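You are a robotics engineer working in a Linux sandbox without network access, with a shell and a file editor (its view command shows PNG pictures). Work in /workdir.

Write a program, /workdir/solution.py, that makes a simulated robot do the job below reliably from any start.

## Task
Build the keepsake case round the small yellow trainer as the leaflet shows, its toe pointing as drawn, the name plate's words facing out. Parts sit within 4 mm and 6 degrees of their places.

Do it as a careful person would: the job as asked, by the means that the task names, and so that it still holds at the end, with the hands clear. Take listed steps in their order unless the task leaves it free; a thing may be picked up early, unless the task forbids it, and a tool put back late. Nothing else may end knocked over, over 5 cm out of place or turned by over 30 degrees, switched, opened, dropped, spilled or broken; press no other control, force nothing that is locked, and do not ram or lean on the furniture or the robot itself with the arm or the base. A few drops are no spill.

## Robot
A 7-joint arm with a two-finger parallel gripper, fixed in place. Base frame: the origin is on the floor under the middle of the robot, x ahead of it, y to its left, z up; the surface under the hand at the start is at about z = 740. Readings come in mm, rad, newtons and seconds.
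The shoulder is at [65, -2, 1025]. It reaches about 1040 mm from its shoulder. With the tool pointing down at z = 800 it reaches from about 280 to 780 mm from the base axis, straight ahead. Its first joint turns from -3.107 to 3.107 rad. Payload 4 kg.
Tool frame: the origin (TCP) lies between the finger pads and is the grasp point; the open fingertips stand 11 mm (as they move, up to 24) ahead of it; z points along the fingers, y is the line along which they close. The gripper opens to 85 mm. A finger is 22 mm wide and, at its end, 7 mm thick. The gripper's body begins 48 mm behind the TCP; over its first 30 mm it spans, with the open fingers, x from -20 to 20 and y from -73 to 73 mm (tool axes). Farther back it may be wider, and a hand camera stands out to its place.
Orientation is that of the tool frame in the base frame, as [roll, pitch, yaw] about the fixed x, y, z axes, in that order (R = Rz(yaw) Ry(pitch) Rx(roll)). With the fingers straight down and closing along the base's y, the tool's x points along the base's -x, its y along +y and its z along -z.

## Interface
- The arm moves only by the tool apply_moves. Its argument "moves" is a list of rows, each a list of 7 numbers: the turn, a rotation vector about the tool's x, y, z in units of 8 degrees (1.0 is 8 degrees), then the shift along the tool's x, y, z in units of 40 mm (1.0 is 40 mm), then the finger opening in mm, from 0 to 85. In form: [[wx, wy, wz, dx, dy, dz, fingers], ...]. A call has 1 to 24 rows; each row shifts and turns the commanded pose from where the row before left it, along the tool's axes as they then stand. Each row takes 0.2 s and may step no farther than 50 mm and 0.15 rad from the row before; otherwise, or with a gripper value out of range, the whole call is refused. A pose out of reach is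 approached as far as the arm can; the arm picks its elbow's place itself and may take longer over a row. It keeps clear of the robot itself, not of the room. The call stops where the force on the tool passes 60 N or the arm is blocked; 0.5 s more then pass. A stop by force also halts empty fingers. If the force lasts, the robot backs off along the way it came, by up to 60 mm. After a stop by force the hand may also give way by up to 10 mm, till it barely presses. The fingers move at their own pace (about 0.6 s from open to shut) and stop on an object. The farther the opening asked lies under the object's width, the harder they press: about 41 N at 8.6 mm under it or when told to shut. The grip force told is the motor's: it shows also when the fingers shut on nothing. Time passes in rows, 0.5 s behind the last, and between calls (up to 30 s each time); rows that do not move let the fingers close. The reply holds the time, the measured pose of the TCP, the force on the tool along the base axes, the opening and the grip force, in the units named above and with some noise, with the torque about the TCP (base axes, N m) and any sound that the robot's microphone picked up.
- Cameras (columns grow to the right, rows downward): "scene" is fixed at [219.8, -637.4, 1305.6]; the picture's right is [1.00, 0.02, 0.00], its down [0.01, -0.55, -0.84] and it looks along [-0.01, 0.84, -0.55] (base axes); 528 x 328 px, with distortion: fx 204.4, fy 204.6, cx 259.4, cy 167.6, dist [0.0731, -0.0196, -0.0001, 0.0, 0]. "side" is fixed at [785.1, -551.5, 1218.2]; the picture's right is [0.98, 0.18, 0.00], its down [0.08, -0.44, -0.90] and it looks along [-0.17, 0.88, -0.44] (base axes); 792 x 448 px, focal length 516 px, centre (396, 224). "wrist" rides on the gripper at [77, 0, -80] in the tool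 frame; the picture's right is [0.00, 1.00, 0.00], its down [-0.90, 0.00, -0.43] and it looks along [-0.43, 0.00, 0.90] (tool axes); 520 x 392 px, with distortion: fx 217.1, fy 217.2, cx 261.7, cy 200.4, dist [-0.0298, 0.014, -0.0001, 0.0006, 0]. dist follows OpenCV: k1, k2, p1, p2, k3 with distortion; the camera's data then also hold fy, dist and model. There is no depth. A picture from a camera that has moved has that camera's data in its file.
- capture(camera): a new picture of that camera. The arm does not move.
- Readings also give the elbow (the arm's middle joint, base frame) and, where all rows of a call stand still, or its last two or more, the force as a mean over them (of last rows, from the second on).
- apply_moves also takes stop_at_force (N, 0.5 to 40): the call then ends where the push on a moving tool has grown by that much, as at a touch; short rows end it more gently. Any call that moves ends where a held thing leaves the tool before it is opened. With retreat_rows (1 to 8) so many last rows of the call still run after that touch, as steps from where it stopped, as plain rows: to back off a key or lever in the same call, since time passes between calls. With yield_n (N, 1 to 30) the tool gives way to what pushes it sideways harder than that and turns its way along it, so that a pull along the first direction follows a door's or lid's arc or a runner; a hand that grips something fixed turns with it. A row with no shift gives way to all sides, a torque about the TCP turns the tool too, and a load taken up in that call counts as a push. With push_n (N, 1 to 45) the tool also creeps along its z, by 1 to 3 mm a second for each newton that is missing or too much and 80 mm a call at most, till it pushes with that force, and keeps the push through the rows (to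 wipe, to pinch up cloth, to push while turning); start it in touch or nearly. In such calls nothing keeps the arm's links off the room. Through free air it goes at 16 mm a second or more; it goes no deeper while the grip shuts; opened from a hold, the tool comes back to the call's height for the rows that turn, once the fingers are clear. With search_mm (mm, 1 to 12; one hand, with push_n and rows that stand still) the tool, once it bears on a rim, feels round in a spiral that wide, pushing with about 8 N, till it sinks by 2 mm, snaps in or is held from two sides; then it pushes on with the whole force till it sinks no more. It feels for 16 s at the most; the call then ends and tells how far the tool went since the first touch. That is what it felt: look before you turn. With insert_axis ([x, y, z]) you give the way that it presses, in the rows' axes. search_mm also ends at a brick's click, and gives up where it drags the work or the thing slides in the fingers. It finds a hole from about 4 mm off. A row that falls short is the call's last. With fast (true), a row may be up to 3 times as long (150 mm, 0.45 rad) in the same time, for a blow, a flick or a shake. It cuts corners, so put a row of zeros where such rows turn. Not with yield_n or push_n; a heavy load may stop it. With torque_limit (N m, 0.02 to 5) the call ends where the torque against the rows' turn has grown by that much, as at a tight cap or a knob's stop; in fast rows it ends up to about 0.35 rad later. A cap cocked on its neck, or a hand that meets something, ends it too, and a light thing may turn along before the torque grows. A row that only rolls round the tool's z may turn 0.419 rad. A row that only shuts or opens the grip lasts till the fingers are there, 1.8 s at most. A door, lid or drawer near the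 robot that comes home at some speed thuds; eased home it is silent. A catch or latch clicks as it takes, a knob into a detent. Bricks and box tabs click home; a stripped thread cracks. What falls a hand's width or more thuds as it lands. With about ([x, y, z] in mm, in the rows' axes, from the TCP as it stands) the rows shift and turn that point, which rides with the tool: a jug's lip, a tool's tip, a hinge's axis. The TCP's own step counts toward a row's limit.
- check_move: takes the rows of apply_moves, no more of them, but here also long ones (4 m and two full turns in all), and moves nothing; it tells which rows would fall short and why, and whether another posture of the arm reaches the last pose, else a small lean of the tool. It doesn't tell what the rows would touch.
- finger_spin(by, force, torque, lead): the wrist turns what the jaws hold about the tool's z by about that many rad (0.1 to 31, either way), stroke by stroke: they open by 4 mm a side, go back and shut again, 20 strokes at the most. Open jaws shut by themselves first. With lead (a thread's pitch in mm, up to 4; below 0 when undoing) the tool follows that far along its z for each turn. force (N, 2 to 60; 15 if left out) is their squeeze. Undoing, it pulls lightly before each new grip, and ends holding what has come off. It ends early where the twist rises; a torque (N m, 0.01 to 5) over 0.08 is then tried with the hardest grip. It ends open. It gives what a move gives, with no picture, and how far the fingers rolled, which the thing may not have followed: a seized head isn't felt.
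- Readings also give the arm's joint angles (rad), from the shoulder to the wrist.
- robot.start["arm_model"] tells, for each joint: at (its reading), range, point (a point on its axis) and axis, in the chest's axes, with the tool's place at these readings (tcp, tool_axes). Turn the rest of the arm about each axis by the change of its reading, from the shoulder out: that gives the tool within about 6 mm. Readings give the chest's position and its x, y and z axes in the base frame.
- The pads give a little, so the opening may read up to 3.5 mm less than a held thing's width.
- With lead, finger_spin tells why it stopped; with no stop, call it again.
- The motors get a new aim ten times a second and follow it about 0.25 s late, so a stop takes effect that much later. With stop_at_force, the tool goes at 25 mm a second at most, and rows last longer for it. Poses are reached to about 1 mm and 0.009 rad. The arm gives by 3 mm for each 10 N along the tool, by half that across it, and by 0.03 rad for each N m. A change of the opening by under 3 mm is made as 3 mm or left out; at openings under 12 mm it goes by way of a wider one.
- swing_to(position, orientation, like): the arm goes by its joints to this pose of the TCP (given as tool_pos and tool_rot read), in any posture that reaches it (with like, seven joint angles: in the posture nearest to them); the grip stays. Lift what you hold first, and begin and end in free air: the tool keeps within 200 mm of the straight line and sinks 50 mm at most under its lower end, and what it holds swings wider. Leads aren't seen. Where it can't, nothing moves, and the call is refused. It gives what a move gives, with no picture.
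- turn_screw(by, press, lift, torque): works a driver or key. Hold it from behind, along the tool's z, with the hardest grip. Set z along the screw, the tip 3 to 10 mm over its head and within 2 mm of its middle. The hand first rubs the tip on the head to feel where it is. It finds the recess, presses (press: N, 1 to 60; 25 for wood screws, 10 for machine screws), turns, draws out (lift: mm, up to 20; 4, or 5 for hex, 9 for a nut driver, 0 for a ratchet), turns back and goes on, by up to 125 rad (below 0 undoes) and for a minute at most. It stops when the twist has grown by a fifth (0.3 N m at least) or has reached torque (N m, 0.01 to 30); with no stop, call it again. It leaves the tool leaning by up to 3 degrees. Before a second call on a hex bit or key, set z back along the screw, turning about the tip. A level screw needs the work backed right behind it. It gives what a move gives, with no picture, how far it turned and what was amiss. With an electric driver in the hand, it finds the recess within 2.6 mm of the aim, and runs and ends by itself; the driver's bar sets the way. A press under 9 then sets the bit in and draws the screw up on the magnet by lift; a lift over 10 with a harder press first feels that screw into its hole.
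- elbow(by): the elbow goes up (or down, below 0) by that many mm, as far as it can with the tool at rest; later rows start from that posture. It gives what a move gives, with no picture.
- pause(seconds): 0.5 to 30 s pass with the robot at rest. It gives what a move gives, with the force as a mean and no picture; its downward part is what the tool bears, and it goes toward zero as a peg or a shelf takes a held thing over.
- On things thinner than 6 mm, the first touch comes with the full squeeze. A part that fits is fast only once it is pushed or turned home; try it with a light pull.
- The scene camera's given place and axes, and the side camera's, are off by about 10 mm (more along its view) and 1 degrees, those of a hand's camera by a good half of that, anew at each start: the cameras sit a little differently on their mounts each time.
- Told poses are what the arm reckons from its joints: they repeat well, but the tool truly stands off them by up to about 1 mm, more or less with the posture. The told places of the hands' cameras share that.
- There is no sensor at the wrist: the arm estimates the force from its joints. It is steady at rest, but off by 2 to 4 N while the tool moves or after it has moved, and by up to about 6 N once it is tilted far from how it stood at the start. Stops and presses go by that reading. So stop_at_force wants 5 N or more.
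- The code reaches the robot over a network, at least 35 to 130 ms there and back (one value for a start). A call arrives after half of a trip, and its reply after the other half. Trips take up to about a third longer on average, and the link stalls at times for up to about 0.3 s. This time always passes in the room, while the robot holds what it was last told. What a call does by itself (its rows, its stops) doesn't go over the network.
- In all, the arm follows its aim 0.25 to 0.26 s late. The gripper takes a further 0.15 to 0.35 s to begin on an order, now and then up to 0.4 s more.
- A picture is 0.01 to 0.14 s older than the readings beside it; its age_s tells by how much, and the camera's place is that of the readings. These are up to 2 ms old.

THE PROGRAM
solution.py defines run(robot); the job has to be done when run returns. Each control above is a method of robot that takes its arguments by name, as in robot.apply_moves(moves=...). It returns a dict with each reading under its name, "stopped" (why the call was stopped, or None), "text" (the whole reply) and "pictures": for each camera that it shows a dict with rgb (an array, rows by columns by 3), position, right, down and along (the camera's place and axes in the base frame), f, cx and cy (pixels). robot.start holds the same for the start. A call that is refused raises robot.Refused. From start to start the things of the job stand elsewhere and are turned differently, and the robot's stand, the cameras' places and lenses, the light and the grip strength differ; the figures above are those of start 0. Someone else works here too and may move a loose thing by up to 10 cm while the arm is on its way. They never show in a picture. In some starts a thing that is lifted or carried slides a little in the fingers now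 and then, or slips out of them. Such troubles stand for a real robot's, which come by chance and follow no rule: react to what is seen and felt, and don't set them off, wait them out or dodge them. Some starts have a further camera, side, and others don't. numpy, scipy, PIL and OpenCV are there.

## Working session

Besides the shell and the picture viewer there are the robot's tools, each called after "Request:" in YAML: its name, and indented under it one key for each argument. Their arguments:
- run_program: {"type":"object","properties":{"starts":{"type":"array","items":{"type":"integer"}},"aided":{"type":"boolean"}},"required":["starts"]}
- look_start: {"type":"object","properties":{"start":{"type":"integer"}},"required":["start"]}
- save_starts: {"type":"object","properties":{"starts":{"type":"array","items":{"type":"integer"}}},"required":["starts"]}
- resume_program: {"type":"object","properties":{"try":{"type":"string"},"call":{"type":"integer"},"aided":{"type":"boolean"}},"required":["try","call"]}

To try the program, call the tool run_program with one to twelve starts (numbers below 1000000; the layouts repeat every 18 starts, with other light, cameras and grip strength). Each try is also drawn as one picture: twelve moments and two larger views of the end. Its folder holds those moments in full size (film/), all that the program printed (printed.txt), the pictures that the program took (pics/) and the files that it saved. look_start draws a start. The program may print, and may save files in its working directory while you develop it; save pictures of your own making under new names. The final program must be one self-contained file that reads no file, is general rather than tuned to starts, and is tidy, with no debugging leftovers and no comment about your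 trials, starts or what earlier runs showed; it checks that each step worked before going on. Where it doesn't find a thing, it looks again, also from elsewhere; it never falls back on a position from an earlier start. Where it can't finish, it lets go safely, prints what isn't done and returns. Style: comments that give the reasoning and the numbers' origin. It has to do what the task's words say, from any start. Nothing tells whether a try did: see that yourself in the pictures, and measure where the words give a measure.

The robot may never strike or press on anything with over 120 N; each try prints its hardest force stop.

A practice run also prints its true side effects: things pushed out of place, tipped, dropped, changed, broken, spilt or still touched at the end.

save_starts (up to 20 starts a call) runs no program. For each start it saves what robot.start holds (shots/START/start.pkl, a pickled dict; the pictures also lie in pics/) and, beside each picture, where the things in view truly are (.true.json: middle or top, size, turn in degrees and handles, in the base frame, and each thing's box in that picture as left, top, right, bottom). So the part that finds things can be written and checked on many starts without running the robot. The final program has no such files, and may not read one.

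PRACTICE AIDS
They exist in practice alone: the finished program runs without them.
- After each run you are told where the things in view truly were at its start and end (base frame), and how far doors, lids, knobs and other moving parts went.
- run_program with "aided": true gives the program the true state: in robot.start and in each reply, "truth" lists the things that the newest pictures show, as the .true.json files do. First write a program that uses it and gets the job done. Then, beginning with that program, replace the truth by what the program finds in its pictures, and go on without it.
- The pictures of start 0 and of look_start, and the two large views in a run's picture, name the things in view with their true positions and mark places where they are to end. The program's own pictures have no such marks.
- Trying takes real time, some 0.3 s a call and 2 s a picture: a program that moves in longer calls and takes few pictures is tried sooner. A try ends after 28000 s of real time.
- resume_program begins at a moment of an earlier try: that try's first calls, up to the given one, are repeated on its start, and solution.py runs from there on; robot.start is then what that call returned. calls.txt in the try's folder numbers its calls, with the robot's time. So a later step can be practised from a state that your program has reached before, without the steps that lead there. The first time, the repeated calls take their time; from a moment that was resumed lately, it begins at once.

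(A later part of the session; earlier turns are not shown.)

```bash
cd /workdir; cat src/f_things.py
```

```text
# --------------------------------------------------------------------------- the kit

def path(*points):
    """The edges from point to point."""
    return np.array(list(zip(points, points[1:])), float)


def outline(x0, x1, y0, y1, z):
    return path((x0, y0, z), (x1, y0, z), (x1, y1, z), (x0, y1, z), (x0, y0, z))


def uprights(spots, z0, z1):
    return np.array([((x, y, z0), (x, y, z1)) for x, y in spots], float)


def box_edges(x0, x1, y0, y1, z0, z1):
    return np.concatenate([outline(x0, x1, y0, y1, z1), outline(x0, x1, y0, y1, z0),
                           uprights(itertools.product((x0, x1), (y0, y1)), z0, z1)])


class Shape:
    """What a thing looks like and what room it takes, in its own frame.

    `spread` is how far it usually stands from where it is expected (a step() about its foot),
    `enough` the share of its edges that shows it to be there, `marks` as for search(), `twins`
    the turns that leave it looking much the same, though it isn't. `paint` tells for points of its
    skin which of the `colours` they have, or -1 for none.
    """

    def __init__(self, colours, edges, solids, spread, enough=0.55, marks=None, twins=(), paint=None):
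        self.colours, self.paint, self.glass = colours, paint, colours == 'glass'
        self.edges, self.solids, self.spread = np.concatenate(edges), solids, spread
        self.enough, self.marks, self.twins = enough, marks, twins
        self.foot, self.middle = shift(z=solids.heights[0]), shift(*solids.middle[0])

    def turned(self, pose, way):
        """A pose turned about the shape's middle."""
        return pose @ self.middle @ way @ inv(self.middle)

    def squared(self, pose):
        """A pose turned about the shape's middle till its steepest axis is upright."""
        up = pose[2, :3]
        axis = np.eye(3)[np.abs(up).argmax()] * np.sign(up[np.abs(up).argmax()])
        return self.turned(pose, turn(*np.degrees(np.cross(axis, up))))


# All sizes were measured in wrist pictures of the kit. The case's frame has its origin in the
# middle of the felt on the base's top, the plate's slot towards -y. A part's is in its top.
TABLE, TRAY, FLOOR = 740.0, 749.0, 760.0   # heights of the table, both trays and the base's top
FELT, RIM, LID_TOP = (-98, 98, -40, 40), (-129.7, 129.7, -87.8, 66.5), (-128, 128, -65, 65)
POST_HEIGHT, PEG = 102.0, 13.0
FREE = 36.0   # stands in for the depth of a place that has no rim: any touch within half of it is home
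NOT_OAK = 'table white pine felt yellow'

BASE = Shape(
    'oak', [outline(*FELT, 1.3), outline(-30.5, 30.5, -78.1, -74.4, 0), outline(*RIM, 0)]
    + [outline(x - 4.8, x + 4.8, y - 4.8, y + 4.8, 0) for x in (-113, 113) for y in (-50, 50)],
    Boxes.of((*RIM, -20, 0)), (1.5, 1.5, 0.4, 0, 0, 0.5), twins=[180],
    marks=[('felt', ring(*FELT, 0, -6)), ('oak', ring(*FELT, 0, 6)),
           ('oak', ring(*RIM, 0, -6)), (NOT_OAK, ring(*RIM, -20, 8))])

# The felt, and as bumps the sockets and the slot: nothing should be stood on those or on their edges.
BASE_MARKS = Boxes.of((*FELT, 0, 1.3), (-31, 31, -79, -74, 0, 3),
                      *[(x - 5, x + 5, y - 5, y + 5, 0, 3) for x in (-113, 113) for y in (-50, 50)])

# A post has grooves in its +x and +y faces, 3.8 mm wide with a mouth of 6.6 mm at the top.
GROOVES = np.concatenate([path((-3.3, 9, 0), (-3.3, 3, 0), (3.3, 3, 0), (3.3, 9, 0)),
                          path((9, -3.3, 0), (3, -3.3, 0), (3, 3.3, 0), (9, 3.3, 0)),
                          uprights([(-1.9, 9), (1.9, 9), (9, -1.9), (9, 1.9)], -POST_HEIGHT, -10)])
POST = Shape(
    'oak',
    [GROOVES, path((-3.3, 9, 0), (-9, 9, 0), (-9, -9, 0), (9, -9, 0), (9, -3.3, 0)),
     path((3.3, 9, 0), (9, 9, 0), (9, 3.3, 0)), box_edges(-9, 9, -9, 9, -POST_HEIGHT, 0)[4:],
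     box_edges(-4.5, 4.5, -4.5, 4.5, -POST_HEIGHT - PEG, -POST_HEIGHT)[4:]],
    Boxes.of((-9, 9, -9, 9, -POST_HEIGHT, 0), (-4.5, 4.5, -4.5, 4.5, -POST_HEIGHT - PEG, -POST_HEIGHT)),
    (1.5, 1.5, 0.3, 0, 0, 1.5))

# The back wall is a 4 mm board between two such posts, its felt and grooves towards -y.
WALL_ENDS = shift(x=-113) @ turn(z=-90), shift(x=113) @ turn(z=180)
WALL_BOARD = (-104, 104, -2, 2, -POST_HEIGHT, -2)
WALL = Shape(
    'oak felt', [box_edges(*WALL_BOARD)[:8:2]] + [carry(end, POST.edges) for end in WALL_ENDS],
    Boxes.of(WALL_BOARD) + POST.solids.at(WALL_ENDS[0]) + POST.solids.at(WALL_ENDS[1]),
    (1.5, 1.5, 0.3, 0, 0, 0.5), twins=[180],
    paint=lambda points, normals: 1 * ((normals[:, 1] < -1e-6) & (np.abs(points[:, 0]) < 104)))


def slab(colours, length, height, lean, **more):
    """A 3 mm sheet on its edge, which has play between the rails of its holder and so may lean."""
    span = (-length / 2, length / 2, -1.5, 1.5, -height, 0)
    return Shape(colours, [box_edges(*span)], Boxes.of(span), (2, 0.4, 0.3, lean, 0, 0.3), **more)


SHORT_PANE, LONG_PANE = (slab('glass', length, 100, 1.5, enough=0.45) for length in (90, 216))
PLATE = slab('yellow pine', 60, 30, 3, enough=0.65, paint=lambda points, normals: 1 * (
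    (normals[:, 1] < 0) & (np.abs(points[:, 0]) < 27) & (np.abs(points[:, 2] + 11.5) < 9)))

# The lid may lie with one side on the board, tilted by some 4 degrees.
LID = Shape(
    'oak yellow', [outline(*LID_TOP, -20), outline(-29.5, 29.5, -6.5, 6.5, -0.7)],
    Boxes.of((*LID_TOP, -36, -20), (-30, 30, -7, 7, -20, 0)), (2, 2, 2, 2, 2, 1), enough=0.72,
    paint=lambda points, normals: 1 * (points[:, 2] > -19),
    marks=[('oak', ring(*LID_TOP, -20, -7)), ('oak', ring(*LID_TOP, -20, -35)),
           (NOT_OAK, ring(*LID_TOP, -20, 14))])


def mirrored(*points):
    """The edges along points, and along their mirror images in y."""
    return np.concatenate([path(*points), path(*points) * (1, -1, 1)])


def trainer_paint(points, normals):
    """Only the cloth on the sides and the forefoot counts: the rest is white, like the room's floor."""
    x, z, top = points[:, 0], points[:, 2], normals[:, 2] > 1e-6
    return np.where(top, (24 < x) & (x < 54), (-56 < x) & (x < 44) & (z > 16 - x / 12)) - 1


# The trainer's origin is under the middle of its sole, its toe towards +x. Its edges are the seams
# of the toe cap, the sole, the eyelet strips and the heel patch, and both sides of its round collar.
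TRAINER = Shape(
    'yellow',
    [path((-55.6, 22.4, 47), (-56, 22.5, 21), (-31, 21, 18.5), (-11, 22, 14), (10, 26, 13.7), (28, 27, 13),
          (47, 24, 12.3), (43, 22.5, 25), (37.3, 21.3, 34), (50.5, 11.4, 34), (57, 0.3, 34.5), (57.3, -8.3, 34.5),
          (51, -18, 34), (37.5, -24.6, 34), (43.5, -26.7, 25), (48.5, -28.6, 12.6), (32, -28.6, 13), (15, -26.4, 13.5),
          (-6, -20, 13.7), (-29.4, -19, 18), (-56, -22.2, 20.3), (-55.7, -22, 47)),
     mirrored((-22, 13, 65), (-21, 20.5, 64), (0, 19.5, 53), (16, 18.5, 44.5), (22, 16, 41), (23, 8, 41)),
     mirrored((-28, 14, 64.5), (-45, 16, 56), (-58.5, 15.5, 59.5), (-68, 13, 67), (-73.4, 7.4, 73), (-75.4, 0, 73)),
     mirrored((-26, 18.6, 65.5), (-46, 21.8, 56.5), (-62, 21.6, 60.5), (-71.5, 18.6, 68), (-79.3, 10.7, 72),
              (-82, 0, 72.5))],
    Boxes.of((-76, 56, -19, 19, 0, 31), (-76, -20, -19, 19, 31, 55), (-83, -76, -11, 11, 0, 72),
             (8, 60, -25, 21, 0, 24), (60, 80, -18, 10, 2, 21))
    + Boxes.of((-26, 26, -17, 17, -18, 0)).at(shift(0, 0, 52) @ turn(y=27)),
    (2, 2, 0.4, 0, 0, 1.5), enough=0.68, twins=[180], paint=trainer_paint,
    marks=[('yellow', [(x, y, 36) for x in (-40, -20, 0, 20) for y in (-23, 23)] + [(34, y, 36) for y in (-14, 0, 14)]),
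           ('white', [(68, y, 26) for y in (-12, 0, 12)] + [(76, 0, 26)]),
           ('white pine', [(x, 0, 52) for x in (-10, 0, 10)]),
           ('pine table oak felt', ring(-84, 84, -32, 32, 26, 14, 4))])

# The rack holds the wall and the panes, the board the posts and the plate; the trainer stands on it.
RACK_TOP, BOARD_TOP = (-145, 145, -100, 100), (-135, 135, -150, 150)
RACK = Shape(
    'pine', [outline(*RACK_TOP, 0)],
    Boxes.of((*RACK_TOP, -9, 0), *[(x - 13, x + 13, 57, 83, 0, 16) for x in (-113, 113)],
             *[(x - half, x + half, y + 2 * side, y + 8 * side, 0, 18)
               for x, y, half in ((0, 0, 70), (-70, -70, 30), (70, -70, 30)) for side in (-1, 1)]),
    (2, 2, 0.3, 0, 0, 0.7),
    marks=[('pine white', ring(*RACK_TOP, 0, -7)), ('pine white', ring(*RACK_TOP, 0, -50)),
           ('table white oak', ring(*RACK_TOP, 0, 7))])
BOARD = Shape(
    'pine', [outline(*BOARD_TOP, 0)],
    Boxes.of((*BOARD_TOP, -9, 0), *[(x - 13, x + 13, -88, -62, 0, 16) for x in (-105, -45)],
             *[(-95, -55, -128 + 2 * side, -128 + 8 * side, 0, 9) for side in (-1, 1)]),
    (2, 2, 0.3, 0, 0, 0.7),
    marks=[('pine oak', ring(*BOARD_TOP, 0, -7)), ('pine', ring(*BOARD_TOP, 0, -25)),
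           ('table white oak', ring(*BOARD_TOP, 0, 7))])

# The leaflet's origin is the middle of its foot; it leans back (+y) by 25 degrees. It only has to
# be kept clear of, for which its colours place it well enough.
LEAFLET = Shape(
    'mixed', [np.empty((0, 2, 3))], Boxes.of((-212, 212, -3, 6, 0, 295)).at(turn(x=-25)), None,
    marks=[('white', [(x, 3, 6) for x in range(-200, 201, 25)]),
           ('table pine oak', [(x, -10, 6) for x in range(-200, 201, 25)]),
           ('white', [(x, 0.466 * z, z) for x in (-200, 200) for z in (30, 70)]),
           ('table pine oak', [(x, 0.466 * z, z) for x in (-224, 224) for z in (30, 70)])])


class Thing:
    """A thing and where it is: `local` is its pose on its `bearer`, which it moves with.

    A thing that stands by itself has no bearer; `level` is the height of its origin then.
    """

    def __init__(self, name, shape, level=None, marks=()):
        self.name, self.shape, self.level, self.marks = name, shape, level, list(marks)
        self.bearer = self.local = None

    @property
    def pose(self):
        return self.local if self.bearer is None else self.bearer.pose @ self.local

    def put(self, pose, bearer=None):
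        self.bearer, self.local = bearer, pose if bearer is None else inv(bearer.pose) @ pose


class Part(Thing):
    """A thing that goes into the case.

    `places` are the poses in the case that are equally right, `entry` is how deep it goes in.
    `holder` and `home` say where the kit keeps it, `sunk` how deep it stands in there.
    `grips` are for when it stands, `holds` as for odd_grips().
    """

    def __init__(self, name, shape, places, entry, grips, holds=(), holder=None, home=None, sunk=FREE, level=None):
        super().__init__(name, shape, level)
        self.places, self.entry, self.grips, self.holds = places, entry, grips, holds
        self.holder, self.home, self.sunk = holder, home, sunk
        self.grip = self.place = None   # as chosen by Job.plan()
        self.taken_from = None          # the pose and the bearer before it was last picked up
        self.as_gripped = None          # how it looked in the fingers before it was lifted
        self.lost_at = None             # where it was last known to be, till it is seen again
        self.astray = False             # whether it may lie any way
        self.doubtful = False           # whether it has been dropped or missed before

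    def height_over(self, place):
        return self.pose[2, 3] - place[2, 3]

    def miss(self):
        """It wasn't where it seemed to be. Once, it may have been moved; twice, it has fallen."""
        self.astray, self.doubtful = self.astray or self.doubtful, True


class Grip:
    """The tool's pose on a part, for a `spot` of the part that is to lie `depth` behind the tips.

    `taking` and `leaving` are the open hand's poses from the grip outwards, for a part that has fallen.
    """

    def __init__(self, spot, heading, lean, width, cost, depth=11.0, play=22.0):
        self.width, self.cost, self.doubt = width, cost, 2.0
        self.pose = spot @ pointing_down(heading, lean) @ shift(z=depth - fingertip(width))
        self.opening = min(width + play, 78)
        self.taking = self.leaving = np.array([shift(z=back) @ self.pose for back in (0, 15, 30, 45)])

    def askew(self, angle):
        """The same grip turned about a post, which the pads then hold by its edges unless it gives."""
        grip, way = copy.copy(self), turn(z=angle)
        grip.pose, grip.taking, grip.leaving = way @ self.pose, way @ self.taking, way @ self.leaving
        grip.width, grip.cost = self.width + 3, self.cost + 2 + abs(angle) / 5
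        return grip

    def holds(self, gap):
        """Whether the fingers are on the part; the pads may give by 3.5 mm, empty they read under 1."""
        return max(self.width - 1.5 - self.doubt, 1.0) < gap < self.width + self.doubt


def edge_grips(width, offsets):
    """From above, 25 mm down a top edge. Upright and central is best: the part can't swing then."""
    return [Grip(shift(x, 0, -25), heading, lean, width, abs(lean) / 10 + abs(x) / 15)
            for x in offsets for heading in (0, 180) for lean in range(-40, 21, 10)]


POST_GRIPS = [Grip(shift(z=-22), heading, lean, 18, abs(lean) / 10)
              for heading in (0, 90, 180, 270) for lean in range(-40, 21, 10)]
# The case leaves no room to take the trainer by its sides, so the heel's wall is pinched. That
# wall is 7 mm thick and slopes by 7 degrees; with the pads along it, the trainer hangs level.
HEEL = shift(-76.5, 0, 55)
TRAINER_GRIPS = [Grip(HEEL @ turn(y=7), heading, lean, 7, abs(lean) / 8)
                 for heading in (90, 270) for lean in range(-30, 21, 10)]
# The slot is 25 mm from the long pane, too near for the fingers' links: the plate goes by its ends.
PLATE_GRIPS = [Grip(shift(0, y, -5), heading, lean, 60, abs(lean) / 15 + abs(y) / 6)
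               for y in (0, -4) for heading in (90, 270) for lean in range(-25, 26, 5)]
# The lid's handle is taken across or by its ends, whichever lets the tool lean out to reach it.
LID_GRIPS = [Grip(shift(z=-6 if abs(lean) < 25 else -3), heading, lean, width, abs(lean) / 15 + width / 60)
             for heading, width in ((0, 14), (90, 60), (180, 14), (270, 60)) for lean in range(-50, 21, 10)]


@functools.cache
def odd_grips(part):
    """Grips from all sides on a fallen part, the cheaper the more of the pads is on it.

    Its holds are (point, heading, width, slope, how far the fingertips may go past the point crosswise).
    """
    pad = np.array(list(itertools.product(np.arange(-10.75, 11, 0.5), [0], np.arange(-19.75, 0, 0.5))))
    solids, grips = part.shape.solids, []
    for (point, heading, width, slope, beyond), lean in itertools.product(part.holds, range(-180, 180, 10)):
        along, across = np.abs(turn(z=lean)[:2, 0])
        depth = np.clip((beyond - 11 * along) / max(across, 1e-6), -40, 11)
        grip = Grip(shift(*point) @ turn(y=slope), heading, lean, width, abs(point[0]) / 40, depth, play=12)
        areas = [solids.contain(carry(grip.pose, pad + (0, side * (width / 2 - 0.2), fingertip(width)))).sum() / 4
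                 for side in (-1, 1)]
        area = min(areas)
        if part.shape is TRAINER:   # of which only the sole is flat
            area, grip.doubt, grip.opening = max(areas), 9.0, width + 18
        if area > (10 if part.shape is PLATE else 80) and hand(grip.opening).at(grip.pose).gap(solids) > 1:
            grip.cost += 2 * np.log2(440 / area)
            grip.taking = grip.leaving = np.array([grip.pose @ shift(z=-back) for back in (0, 15, 30, 45)])
            grips.append(grip)
            # Where the fingers stop short, the tool can lean across a lying post, to reach further out.
            if part.shape is POST and beyond <= 3:
                grips += [grip.askew(side * (22 - 3.3 * beyond)) for side in (-1, 1)]
    return grips


def scoops(pane, ground):
    """Grips on a pane that the hand can't line up with as it lies; it is too wide for the jaws.

    One pad goes under an edge at a slant, and raises it till the pane stands between the fingers.
    """
    for side in (0, 90, 180, 270):
        # In the hinge's frame, z leads from the far edge to the near one and y is up from the underside.
        frame = pane.shape.middle @ turn(y=side)
        frame = frame @ turn(z=180 * ((pane.pose @ frame)[2, 1] < 0))
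        half, _, depth = np.abs(frame[:3, :3]).T @ pane.shape.solids.half[0]
        hinge, xs, pushes = frame @ shift(0, -1.5, -depth), np.arange(-half, half, 3), np.arange(0, 101, 2)
        ahead = carry(pane.pose @ hinge, [[(x, 0, -push) for push in pushes] for x in xs])
        free = np.where(ground.room(ahead) < -3, pushes, np.inf).min(1)
        touching = xs[free <= free.min() + 2]
        # About a hinge that slopes by much, a pane doesn't swing.
        slants = (20, 35, 45, 60, 72, 82) if abs((pane.pose @ hinge)[2, 0]) < 0.45 else (20,)
        for along in np.linspace(11 - half, half - 11, 2 * int(half / 20) + 1):
            # What is met to one side of the push only turns the pane.
            stop = free.min() if touching.min() - 11 <= along <= touching.max() + 11 else np.inf
            for slant, lean in itertools.product(slants, (-20, 0, 20)):
                yield from scoop(pane, ground, hinge @ shift(along), 2 * depth, stop, slant, lean, abs(along) / 30)


def scoop(pane, ground, hinge, span, stop, slant, lean, cost):
    """One such grip, for either side of the camera, if it can work; the pane slides for `stop` if pushed."""

    def pad(raised, pushed, overlap):
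        """The end of the pad, with the edge on it; its z points back along the finger."""
        edge = hinge @ shift(z=-pushed) @ turn(x=-raised) @ shift(z=span)
        return edge @ turn(x=raised - slant) @ shift(z=-overlap) @ turn(y=lean)

    # It reaches as far under the edge as the ground allows; on a flat pane it only meets the edge's face.
    tip = list(itertools.product((-11, 0, 11), (0, -4, -7.5), [0]))
    overlap = next((overlap for overlap in np.arange(12, -2.1, -0.5) if all(
        ground.room(carry(pane.pose @ pad(0, pushed, overlap), tip)).min() > 0.6 for pushed in (-8, 3))), None)
    if overlap is None:
        return
    # A pad that is within 43 degrees of upright just pushes a level pane along, unless something stops
    # that. Each degree of the pane's slope allows half a degree more.
    rise, slope = np.degrees(np.arcsin((pane.pose @ [pad(0, 0, 0), hinge])[[0, 1], 2, [1, 2]]))
    pressed = overlap < 1 or rise + slope / 2 < 43
    push = stop if pressed else 0
    if push == np.inf:
        return
    # The pad gains on the edge as it rises, so that the edge can't slip off it.
    way = [pad(share * (slant - 10), push + 3 + 8 * share, overlap) for share in np.linspace(1, 0, 6)]
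    way = [shift(*-8 * (way[0] @ turn(y=-lean))[:3, 2]) @ way[0], *way,
           pad(0, -4 - overlap * np.cos(np.radians(slant)), overlap)]
    cost += 5 + slant / 15 + abs(lean) / 10 + 16 / (overlap + 4) + span / 60 + 6 * pressed + push / 30
    for heading in (0, 180):
        # It is taken to be as deep in the hand as it can get; by how much it isn't is felt later.
        grip = Grip(hinge @ shift(0, 1.5, span - overlap - 20) @ turn(y=lean), heading, 0, 3, cost, depth=0, play=29)
        grip.taking = way @ shift(0, grip.opening / 2, fingertip(grip.opening)) @ pointing_down(heading)
        yield grip


def face_holds(xs, zs):
    return [((x, 0, z), heading, 3, 0, 99) for x in xs for z in zs for heading in (0, 180)]


# The fingertips stop 2 mm short of what a post lies on, and just short of the wall's board. For
# the thin plate they go down till they touch.
POST_HOLDS = [((0, 0, z), heading, 18, 0, beyond)
              for z in (-22, -50, -80) for heading in (0, 90, 180, 270) for beyond in (99, 7, 3, 0)]
WALL_HOLDS = ([((x, 0, z), heading, 4, 0, 99) for x in (-50, 0, 50) for z in (-22, -82) for heading in (0, 180)]
              + [((x, 0, z), heading, 18, 0, -2.5 if heading % 180 else 99)
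                 for x in (-113, 113) for z in (-22, -55) for heading in (0, 90, 180, 270)])
# On its side, the trainer is taken between the sole and the collar or the forefoot's top.
TRAINER_HOLDS = [((x, 0, top / 2), heading, top, 90, beyond)
                 for x, top, beyond in ((-46, 60, -3), (42, 38, 4)) for heading in (90, 270)]
PLATE_HOLDS = (face_holds((-24, 0, 24), (-3, -15, -27))
               + [((0, 0, z), heading, 60, 0, beyond)
                  for z in (-10, -15, -20) for heading in (90, 270) for beyond in (99, 2.3)]
               + [((x, 0, -15), heading, 30, 90, 1.8) for x in (-15, 0, 15) for heading in (90, 270)])


def kit():
    """The leaflet, the base and the trays; and the parts in the leaflet's order."""
    base, leaflet = Thing('base', BASE, FLOOR), Thing('leaflet', LEAFLET, TABLE)
    # What stands on a tray at the start tells which way round it is.
    rack = Thing('rack', RACK, TRAY, [('oak felt', [(x, 70, 70) for x in range(-113, 114, 28)])])
    board = Thing('board', BOARD, TRAY, [('oak', [(x, -75, z) for x in (-105, -45) for z in (50, 90)])])

    def either_way(pose):
        return [pose, pose @ turn(z=180)]

    def pane(name, shape, place, home):
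        holds = face_holds(np.linspace(-1, 1, 5) * (shape.solids.half[0, 0] - 12), (-12, -50, -88))
        return Part(name, shape, either_way(place), POST_HEIGHT, edge_grips(3, (0, -15, 15)), holds, rack, home, 18)

    def post(name, place, x):
        return Part(name, POST, [place], PEG, POST_GRIPS, POST_HOLDS, board, shift(x, -75, 118), 16)

    parts = [
        Part('back wall', WALL, [shift(0, 50, POST_HEIGHT)], PEG, edge_grips(4, (0, -15, 15)),
             WALL_HOLDS, rack, shift(0, 70, 118), 16),
        post('left post', shift(-113, -50, POST_HEIGHT), -105),
        post('right post', shift(113, -50, POST_HEIGHT) @ turn(z=90), -45),
        Part('trainer', TRAINER, [shift(0.7, 0.7, 1)], FREE, TRAINER_GRIPS, TRAINER_HOLDS, level=TRAY),
        pane('left pane', SHORT_PANE, shift(-113, 0, 100) @ turn(z=90), shift(-70, -70, 100)),
        pane('right pane', SHORT_PANE, shift(113, 0, 100) @ turn(z=90), shift(70, -70, 100)),
        pane('long pane', LONG_PANE, shift(0, -50, 100), shift(0, 0, 100)),
        Part('name plate', PLATE, [shift(0, -76.25, 22)], 8, PLATE_GRIPS,
             PLATE_HOLDS, board, shift(-75, -128, 30), 9),
        Part('lid', LID, either_way(shift(z=128)), 5, LID_GRIPS, level=TRAY + 36)]
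    return [leaflet, base, board, rack], parts
```

```bash
cd /workdir; cat src/a_geom.py src/b_arm.py; cat /tmp/a2.py; cat dev/resc.py; cat dev/tail.py
```

```text
"""Build the keepsake case round the trainer, in the leaflet's order.

Units are mm and degrees; a pose is a 4x4 matrix in the robot's base frame.
"""
import copy
import functools
import itertools

import cv2
import numpy as np
from scipy.ndimage import maximum_filter, minimum_filter
from scipy.spatial.transform import Rotation


class Stuck(Exception):
    """The job can't go on; the text says what was seen or felt."""


class Trouble(Stuck):
    """A step didn't work, but is worth another try."""


# --------------------------------------------------------------------------- poses

def shift(x=0.0, y=0.0, z=0.0):
    pose = np.eye(4)
    pose[:3, 3] = x, y, z
    return pose


def turn(x=0.0, y=0.0, z=0.0):
    """The turn by a rotation vector in degrees."""
    pose = np.eye(4)
    pose[:3, :3] = cv2.Rodrigues(np.radians([x, y, z]))[0]
    return pose


def step(six):
    """A shift (mm) followed by a turn (degrees)."""
    return shift(*six[:3]) @ turn(*six[3:])


def six_of(pose):
    """The inverse of step()."""
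    return np.r_[pose[:3, 3], Rotation.from_matrix(pose[:3, :3]).as_rotvec(degrees=True)]


def inv(pose):
    return np.linalg.inv(pose)


def carry(pose, points):
    return np.asarray(points, float) @ pose[:3, :3].T + pose[:3, 3]


def spread_over(poses, points):
    """The points carried by each of many poses."""
    return points @ poses[:, :3, :3].transpose(0, 2, 1) + poses[:, None, :3, 3]


def alike(poses, pose):
    """Which of many poses are within some 40 mm and 30 degrees of one."""
    return (np.abs(poses - pose)[:, :3] < (0.5, 0.5, 0.5, 40)).all((1, 2))


def yaw_of(pose):
    return np.degrees(np.arctan2(pose[1, 0], pose[0, 0]))


def tilt_of(pose):
    return np.degrees(np.arccos(np.clip(pose[2, 2], -1, 1)))


def wrap(angle):
    return (angle + 180.0) % 360.0 - 180.0


def pointing_down(heading, lean=0.0):
    """The tool with its camera's side (x) towards `heading`.

    A lean above 0 tips the fingers away from that side and lowers the camera.
    """
    return turn(z=heading) @ turn(x=180) @ turn(y=-lean)


# --------------------------------------------------------------------------- boxes

class Boxes:
    """Solids as boxes: middles (n, 3), axes (n, 3, 3, in columns) and half sizes (n, 3)."""

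    def __init__(self, middle=(), axes=(), half=()):
        self.middle = np.reshape(middle, (-1, 3))
        self.axes = np.reshape(axes, (-1, 3, 3))
        self.half = np.reshape(half, (-1, 3))

    @staticmethod
    def of(*spans):
        """Boxes from (x0, x1, y0, y1, z0, z1)."""
        ends = np.array(spans, float).reshape(-1, 3, 2)
        return Boxes(ends.mean(2), [np.eye(3)] * len(ends), np.ptp(ends, axis=2) / 2)

    def at(self, pose):
        return Boxes(carry(pose, self.middle), pose[:3, :3] @ self.axes, self.half)

    def __add__(self, other):
        return Boxes(np.r_[self.middle, other.middle], np.r_[self.axes, other.axes],
                     np.r_[self.half, other.half])

    @property
    def heights(self):
        """The lowest and the highest z."""
        reach = (np.abs(self.axes[:, 2]) * self.half).sum(1)
        return (self.middle[:, 2] - reach).min(), (self.middle[:, 2] + reach).max()

    def gap(self, other, far=60.0):
        """The least gap to other boxes, up to `far`, by separating axes (never too wide)."""
        apart = other.middle[None] - self.middle[:, None]
        sizes = np.linalg.norm(self.half, axis=1)[:, None] + np.linalg.norm(other.half, axis=1)
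        i, j = np.nonzero(np.linalg.norm(apart, axis=2) < sizes + far)
        if not len(i):
            return far
        a, b = self.axes[i].transpose(0, 2, 1), other.axes[j].transpose(0, 2, 1)
        ways = np.concatenate([a, b, np.cross(a[:, :, None], b[:, None]).reshape(-1, 9, 3)], 1)
        length = np.linalg.norm(ways, axis=2)
        gaps = (np.abs(np.einsum('nwk,nk->nw', ways, apart[i, j]))
                - np.einsum('nwa,na->nw', np.abs(ways @ self.axes[i]), self.half[i])
                - np.einsum('nwa,na->nw', np.abs(ways @ other.axes[j]), other.half[j]))
        gaps = np.where(length > 1e-3, gaps / np.maximum(length, 1e-3), -np.inf)
        return min(far, gaps.max(1).min())

    def contain(self, points):
        return (np.abs((points - self.middle[:, None]) @ self.axes) < self.half[:, None]).all(2).any(0)

    def depth(self, eye, rays, slack=0.0):
        """After how many of their lengths the rays from `eye` meet a box that is shrunk by `slack`."""
        start = np.einsum('bk,bka->ba', eye - self.middle, self.axes)[:, None]
        way = rays @ self.axes
        way = np.where(np.abs(way) < 1e-9, 1e-9, way)
        half = np.maximum(self.half - slack, 0.2)[:, None]
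        one, two = (-half - start) / way, (half - start) / way
        enter, leave = np.minimum(one, two).max(2), np.maximum(one, two).min(2)
        return np.where((enter < leave) & (leave > 0), enter, np.inf).min(0, initial=np.inf)

    def hide(self, eye, points, slack=0.7):
        """Which points lie behind a box, seen from `eye`."""
        return self.depth(eye, points - eye, slack) < 1


def fingertip(opening):
    """How far the tips stand ahead of the TCP: 24 mm shut and 11 mm open, along an arc."""
    return 24.0 - 13.0 * (opening / 85.0) ** 2


def fingers(opening):
    """The fingers, their links and the palm in the tool frame, measured in pictures of them."""
    tip, pad = fingertip(opening), opening / 2
    wide = max(62.0, pad + 31)
    spans = [(-20, 20, -wide, wide, -100, -48)]
    for side in (-1, 1):
        spans += [(-11, 11, side * pad, side * (pad + 7.5), tip - 20, tip),
                  (-11, 11, side * pad, side * (pad + 14), tip - 38, tip - 20),
                  (-20, 20, side * (pad + 3), side * (pad + 31), -62, tip - 38)]
    return Boxes.of(*spans)


def hand(opening):
    """The fingers with what is behind them: the wrist, its plug and the camera."""
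    return fingers(opening) + Boxes.of((-42, 42, -42, 42, -350, -95), (-53, -28, -18, 18, -120, -80),
                                       (35, 98, -24, 24, -160, -80))


# --------------------------------------------------------------------------- the arm

class Arm:
    """Moves the tool, and keeps the commanded pose (`aim`) that rows are relative to."""

    # The wrist joint lies 309.5 mm behind the TCP. The arm holds it 265 (folded) to 735 mm
    # (stretched) from the shoulder. The last joint ends at 3.05 rad; beyond 2.45 the arm starts
    # to swing its elbow.
    WRIST, FOLD, STRETCH, ROLL = 309.5, 272.0, 728.0, 2.45
    UPPER_ARM, FOREARM = 420.8, 314.3
    # The robot's mast, from the shoulder, as the fixed cameras show it. Swings that bring the
    # arm's axis within some 125 mm of it are refused.
    MAST, OFF_THE_MAST = np.array([-128.0, 182.0]), 128.0

    def __init__(self, robot):
        self.robot = robot
        self.reading = robot.start
        self.aim = self.pose
        self.opening = 85.0
        model = robot.start['arm_model']
        chest = np.array(robot.start['chest axes']).T
        self.rest = np.array(model['at'])
        self.points = np.array(model['point']) @ chest.T + robot.start['chest position']
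        self.axes = np.array(model['axis']) @ chest.T
        self.axes /= np.linalg.norm(self.axes, axis=1)[:, None]
        self.rest_pose = self.pose
        self.rest_pose[:3, 3] = chest @ model['tcp'] + robot.start['chest position']
        self.shoulder = np.r_[self.points[0, :2], self.points[1, 2]]
        self.fence = np.zeros(3), np.inf   # a direction, and how far the wrist may go along it

    @property
    def pose(self):
        pose = shift(*self.reading['tool_pos'])
        pose[:3, :3] = Rotation.from_euler('xyz', self.reading['tool_rot']).as_matrix()
        return pose

    @property
    def gap(self):
        return self.reading['finger_gap']

    @property
    def force(self):
        return np.array(self.reading['wrist_force'])

    # ---- reach

    def bearing(self, point):
        return np.degrees(np.arctan2(point[1] - self.shoulder[1], point[0] - self.shoulder[0]))

    def wrist(self, poses):
        """From the shoulder to the wrist joint, for one pose or an array of them."""
        return poses[..., :3, 3] - self.WRIST * poses[..., :3, 2] - self.shoulder

    def spare_reach(self, poses):
        """How far the wrist could still go towards the shoulder or away from it."""
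        distance = np.linalg.norm(self.wrist(poses), axis=-1)
        return np.minimum(self.STRETCH - distance, distance - self.FOLD)

    def triangle(self, poses):
        """With the elbow upright: the level direction to the wrist, how far out that is, and the forearm's slope."""
        wrist = self.wrist(poses)
        distance, out = np.linalg.norm(wrist, axis=-1), np.linalg.norm(wrist[..., :2], axis=-1)
        cosine = (distance ** 2 + self.FOREARM ** 2 - self.UPPER_ARM ** 2) / (2 * distance * self.FOREARM)
        slope = np.arctan2(wrist[..., 2], out) - np.arccos(np.clip(cosine, -1, 1))
        return wrist[..., :2] / out[..., None], out, slope

    def barred(self, poses):
        """Whether the wrist is past the fence, or the arm too near the mast."""
        (way, out, slope), (outward, limit) = self.triangle(poses), self.fence
        nearest = np.clip(way @ self.MAST, np.minimum(out - self.FOREARM * np.cos(slope), 0), out)
        return ((np.linalg.norm(nearest[..., None] * way - self.MAST, axis=-1) < self.OFF_THE_MAST)
                | (way[..., 0] < -0.2) | (self.wrist(poses) @ outward > limit))

    def roll(self, poses):
        """About where the last joint stands (degrees) with the elbow upright."""
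        wrist = self.wrist(poses)
        return wrap(np.degrees(np.arctan2(poses[..., 0, 1], -poses[..., 1, 1])
                               - np.arctan2(wrist[..., 1], wrist[..., 0])))

    def bend(self, poses):
        """The angle between the forearm and the tool with the elbow upright; the joint ends at 117."""
        way, _, slope = self.triangle(poses)
        outward = (way * poses[..., :2, 2]).sum(-1)
        return np.degrees(np.arccos(np.clip(np.cos(slope) * outward + np.sin(slope) * poses[..., 2, 2], -1, 1)))

    def strain(self, poses, rise):
        """A cost for working at poses and up to `rise` above them; infinite beyond the limits."""
        spare = np.minimum(self.spare_reach(poses), self.spare_reach(shift(z=rise) @ poses))
        roll = np.abs(self.roll(poses))
        cost = np.maximum(0, 30 - spare) / 8 + np.maximum(0, roll - 125) / 12 + roll / 300
        # Swinging the elbow relieves the last joint, but not when the arm is nearly straight.
        beyond = self.barred(poses) | (spare < 0) | (roll > 168) | (roll > 155) & (spare < 40)
        return np.where(beyond | (self.bend(shift(z=rise + 100) @ poses) > 112), np.inf, cost)

    def forward(self, joints):
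        """The tool's pose at these joint angles, and its Jacobian (in m and rad)."""
        moved, points, axes = np.eye(4), [], []
        for point, axis, angle in zip(self.points, self.axes, joints - self.rest):
            points.append(carry(moved, point))
            axes.append(moved[:3, :3] @ axis)
            moved = moved @ shift(*point) @ turn(*np.degrees(axis * angle)) @ shift(*-point)
        pose = moved @ self.rest_pose
        return pose, np.hstack([np.cross(axes, pose[:3, 3] - np.array(points)) / 1000, axes]).T

    def solve(self, pose, joints):
        """Joint angles for a pose, near the given ones and with the elbow swung as far; and if they reach it."""
        joints, free = np.array(joints), [0, 1, 3, 4, 5, 6]
        for _ in range(40):
            now, jacobian = self.forward(joints)
            miss = np.r_[(pose[:3, 3] - now[:3, 3]) / 1000, cv2.Rodrigues(pose[:3, :3] @ now[:3, :3].T)[0].ravel()]
            if np.abs(miss).max() < 1e-3:
                break
            jacobian = jacobian[:, free]
            change = jacobian.T @ np.linalg.solve(jacobian @ jacobian.T + 1e-4 * np.eye(6), miss)
            joints[free] += change * min(1.0, 0.3 / np.abs(change).max())
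            joints[3] = max(joints[3], 0.1)
            # A wrist that is twisted far round does better bent the other way.
            if abs(joints[4]) > 1.2 and abs(joints[4]) + abs(joints[6]) > 3.6:
                joints[4:] = joints[4:] * (1, -1, 1) - np.pi * np.sign(joints[4:]) * (1, 0, 1)
        return joints, np.abs(miss).max() < 5e-3

    def posture(self, pose):
        """Joint angles for a pose, the elbow swung aside only as far as the last joint needs."""
        roll, best = np.radians(self.roll(pose)), None
        joints = [np.radians(self.bearing(self.wrist(pose) + self.shoulder)), 0.7, 0, 1.3, 0, 1.15, roll]
        for swivel in (0.0, 0.3, 0.6, 0.9):
            joints, reached = self.solve(pose, [*joints[:2], -swivel * np.sign(roll), *joints[3:]])
            if best is None or reached and abs(joints[6]) < abs(best[6]):
                best = joints
            if abs(best[6]) < self.ROLL:
                break
        return best

    # ---- moves

    def swing(self, pose, joints, halvings=3):
        """Go by the joints. A swing that bulges too far is refused: it is made in halves, a short one straight."""
        try:
            self.reading = self.robot.swing_to(
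                position=pose[:3, 3].tolist(), like=joints.tolist(),
                orientation=Rotation.from_matrix(pose[:3, :3]).as_euler('xyz').tolist())
        except self.robot.Refused as why:
            note('refused', halvings, joints, self.reading['joint angles'], why)
            if not halvings:
                return str(why) if self.barred(pose) else self.line(pose, speed=60)
            halfway = (joints + self.reading['joint angles']) / 2
            return (self.swing(self.forward(halfway)[0], halfway, halvings - 1)
                    or self.swing(pose, joints, halvings - 1))
        self.aim = self.pose if self.reading['stopped'] else pose
        return self.reading['stopped']

    def line(self, *poses, speed=100.0, **options):
        """Go straight from pose to pose at `speed` mm/s; returns why it was stopped, if it was."""
        rows, aims = [], [self.aim]
        for pose in poses:
            whole = six_of(inv(aims[-1]) @ pose)
            # A row lasts 0.2 s. Turns count as if at an arm of 170 mm, which is 3 mm a degree.
            length = max(np.linalg.norm(whole[:3]), 3 * np.linalg.norm(whole[3:]))
            count, start = max(1, int(np.ceil(length / (0.2 * speed)))), aims[-1]
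            for k in range(1, count + 1):
                aims.append(start @ step(whole * k / count))
                row = six_of(inv(aims[-2]) @ aims[-1])
                rows.append([*(row[3:] / 8).tolist(), *(row[:3] / 40).tolist(), self.opening])
        for first in range(0, len(rows), 24):
            self.reading = self.robot.apply_moves(moves=rows[first:first + 24], **options)
            if self.reading['stopped']:
                # After a stop the robot aims at the point of the way that the tool has come to.
                way = [start @ step(share * six_of(inv(start) @ end))
                       for start, end in zip(aims, aims[1:]) for share in np.arange(0, 1, 0.05)]
                self.aim = min(way, key=lambda aim, at=self.pose: np.linalg.norm(aim[:3, 3] - at[:3, 3]))
                return self.reading['stopped']
        self.aim = aims[-1]
        return None

    def fingers(self, opening):
        self.opening = float(opening)
        self.reading = self.robot.apply_moves(moves=[[0, 0, 0, 0, 0, 0, self.opening]])

    def rest_a_moment(self):
        self.reading = self.robot.pause(seconds=0.5)

exec(open('/workdir/dev/resc.py').read())
V=views('043_start2'); T=V[21].d['things']
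j=Job(Fake(2))
for t in j.things: t.put(T[t.name])
for p in j.parts[:2]: p.put(j.base.pose@p.places[0],j.base)
for p in j.parts[2:]:
    if p.holder: p.put(p.holder.pose@p.home,p.holder)
j.mind_the_room(); j.slid=step([-6.08,1.81,0,0,0,10.84])
for p in j.parts[2:]:
    c=j.costs(p,p.grips,j.base.pose@np.array(p.places),p.entry,p.pose); print(p.name,c.min(), np.isfinite(c).sum(), j.plan(p), OUT[-1][2:5])
p=j.parts[2]; c=j.costs(p,p.grips,j.base.pose@np.array(p.places),p.entry,p.pose)[0]
S=j.solids([p])+j.TOP
for g,x in zip(p.grips,c):
    if x<np.inf:
        goal=j.base.pose@p.places[0]
        print(six_of(g.pose).round(),round(x,1),'take room',min(hand(g.opening).at(q).gap(S) for q in j.off_and_up(p,g,j.upright(p)@g.taking,j.safe)),'place',min(hand(g.opening).at(q).gap(S) for q in j.column(goal@g.pose,hand(g.opening),j.safe)), j.arm.roll(goal@g.pose), j.arm.roll(p.pose@g.pose), j.arm.spare_reach(goal@g.pose))
        print('   ',{t.name:round(hand(g.opening).at(goal@g.pose).gap(t.shape.solids.at(t.pose))) for t in j.things})
print(j.handy_case())
print(six_of(j.base.pose),six_of(j.leaflet.pose))
exec(open('/workdir/dev/vw.py').read())
OUT=[]
def note(*a): OUT.append(a)
class Fake:
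    def __init__(s,k): s.start=pickle.load(open(f'/workdir/shots/{k%18}/start.pkl','rb'))
def scene(k,T,name,pose):
    j=Job(Fake(k))
    for t in j.things:
        if t.name in T: t.put(T[t.name])
    for p in j.parts:
        if p.name==name: break
        p.put(j.base.pose@p.places[0],j.base)
    for p in j.parts[j.parts.index(p)+1:]:
        if p.holder: p.put(p.holder.pose@p.home,p.holder)
    part=next(p for p in j.parts if p.name==name); part.put(pose); part.astray=True
    part.put(Ground(j.solids([part]),pose[:3,3]).snapped(part.shape,pose))
    return j,part
def fallen(pat='.'):
    for n in sorted(f[-7:-4] for f in glob.glob('/workdir/dev/F0*.pkl')):
        F=pickle.load(open('/workdir/dev/F%s.pkl'%n,'rb')); P=pickle.load(open('/workdir/dev/P%s.pkl'%n,'rb'))
        for (r,name),p in F.items():
            if re.search(pat,r+' '+name) and name!='trainer': yield r,name,*scene(int(r[9:]),P[r,name][2],name,p)
LIM=np.array([3.054,2.199,3.054,2.53,3.054,2.042,3.054])
def ik(j,pose):
    q=j.arm.posture(pose); e=np.abs(six_of(inv(pose)@j.arm.forward(q)[0])).max()
    return '%s%s'%(np.round(q[[3,4,5,6]],1),' BAD %.0f'%e if e>3 or (np.abs(q)>LIM).any() else '')

# ---- development tail (never in the final program)
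import pickle as _pk, time as _time
np.set_printoptions(precision=2, suppress=True, linewidth=220)
_D = dict(job=None, views=[], truth={}, seen={})
_NAMES = {'base':'oak case base','rack':'pane rack','board':'case lid board','leaflet':'leaflet','back wall':'case back wall','left post':'grooved post','right post':'grooved post','trainer':'small yellow trainer','left pane':'short pane','right pane':'short pane','long pane':'long pane','name plate':'name plate','lid':'oak case lid'}
_CENTRE = {'base':(0,-10.6,-9.5),'rack':(0,0,4.5),'board':(0,0,3.5),'leaflet':(0,96,132),'back wall':(0,0,-57.5),'left post':(0,0,-57.5),'right post':(0,0,-57.5),'trainer':(-.75,-.85,36.5),'left pane':(0,0,-50),'right pane':(0,0,-50),'long pane':(0,0,-50),'name plate':(0,0,-15),'lid':(0,0,-18)}
_LOG=open('log.txt','w')
def _log(*a): print(*a,file=_LOG,flush=True)
def _err(thing, pose):
    L=[t for t in _D.get('last_truth') or [] if t['name']==_NAMES[thing.name]]
    if not L: return ''
    c=carry(pose,_CENTRE[thing.name]); t=min(L,key=lambda t:np.linalg.norm(c-t['centre']))
    e=(t['centre']-c)@pose[:3,:3]; per=90 if 'post' in thing.name or thing.name in('rack','board') else 180
    return ' TRUE-EST[%.1f %.1f %.1f yaw %.1f tilt %s]'%(*e,(t['yaw']-yaw_of(pose)+per/2)%per-per/2,t['tilt'])
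def note(tag,*a):
    job=_D['job']; out=[]; thing=None
    for x in a:
        if isinstance(x,Thing): thing=x; out.append(x.name)
        elif isinstance(x,Fit): out.append('{sup %.2f/%.2f n%d d %s ±%s%s}'%(x.support,x.weakest,len(x.hits),np.round(x.change[:6],1),np.round(x.doubt[:6],1),_err(thing,x.pose) if thing and tag!='gripped' or thing and x is a[-1] else ''))
        elif isinstance(x,float): out.append('%.1f'%x)
        else: out.append(str(x))
    if thing is not None and tag in('in hand','gripped','hover'): out.append('believed'+_err(thing,thing.pose))
    if tag in('SLID','slipped'): _print(tag,out[0])
    _log('%6.1f v%d %s:'%(job.arm.reading.get('clock',0),len(_D['views'])-1,tag),*out)
class _Spy:
    def __init__(s,r): s._r=r; s.start=r.start; s.Refused=r.Refused
    def __getattr__(s,n):
        f=getattr(s._r,n)
        def call(**k):
            r=f(**k)
            if r.get('stopped') or r.get('sound'): _log('   [%s] %.1f stopped=%s sound=%s F=%s gap=%s'%(n,r.get('clock',0),r.get('stopped'),r.get('sound'),r.get('wrist_force'),r.get('finger_gap')))
            if n=='capture':
                _D['last_truth']=r.get('truth'); _D['pic']=r['pictures']
                job=_D['job']; held=job.held
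                _D['views'].append(dict(pic=r['pictures'],tool=job.arm.pose,gap=job.arm.gap,truth=r.get('truth'),mount=job.mount,held=held and (held.name,held.local),things={t.name:t.pose for t in job.things if t.local is not None},clock=job.arm.reading.get('clock')))
                for t in r.get('truth') or []:
                    L=_D['seen'].setdefault(t['name'],[])
                    if not any(np.linalg.norm(np.subtract(t['centre'],u['centre']))<3 for u in L):
                        if len(L)>=(2 if t['name'] in('grooved post','short pane') else 1) and not(held and _NAMES[held.name]==t['name']): _log('   TRUTH NEW',t['name'],t['centre'],t['yaw'],t['tilt'],'was',L[-1]['centre'],L[-1]['yaw'])
                        L.append(t)
            return r
        return call
import builtins; _print=builtins.print
def print(*a,file=None,**k):
    _print(*a,file=_LOG,flush=True)
    if file is None: _print(*a)
_init=Bench.__init__
def _init2(self,robot): _D['job']=self; _init(self,robot)
Bench.__init__=_init2
_run=run
def run(robot):
    t=_time.process_time()
    try: _run(_Spy(robot))
    finally:
        print('cpu %.0f'%(_time.process_time()-t)); _pk.dump(_D['views'],open('views.pkl','wb'))
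```

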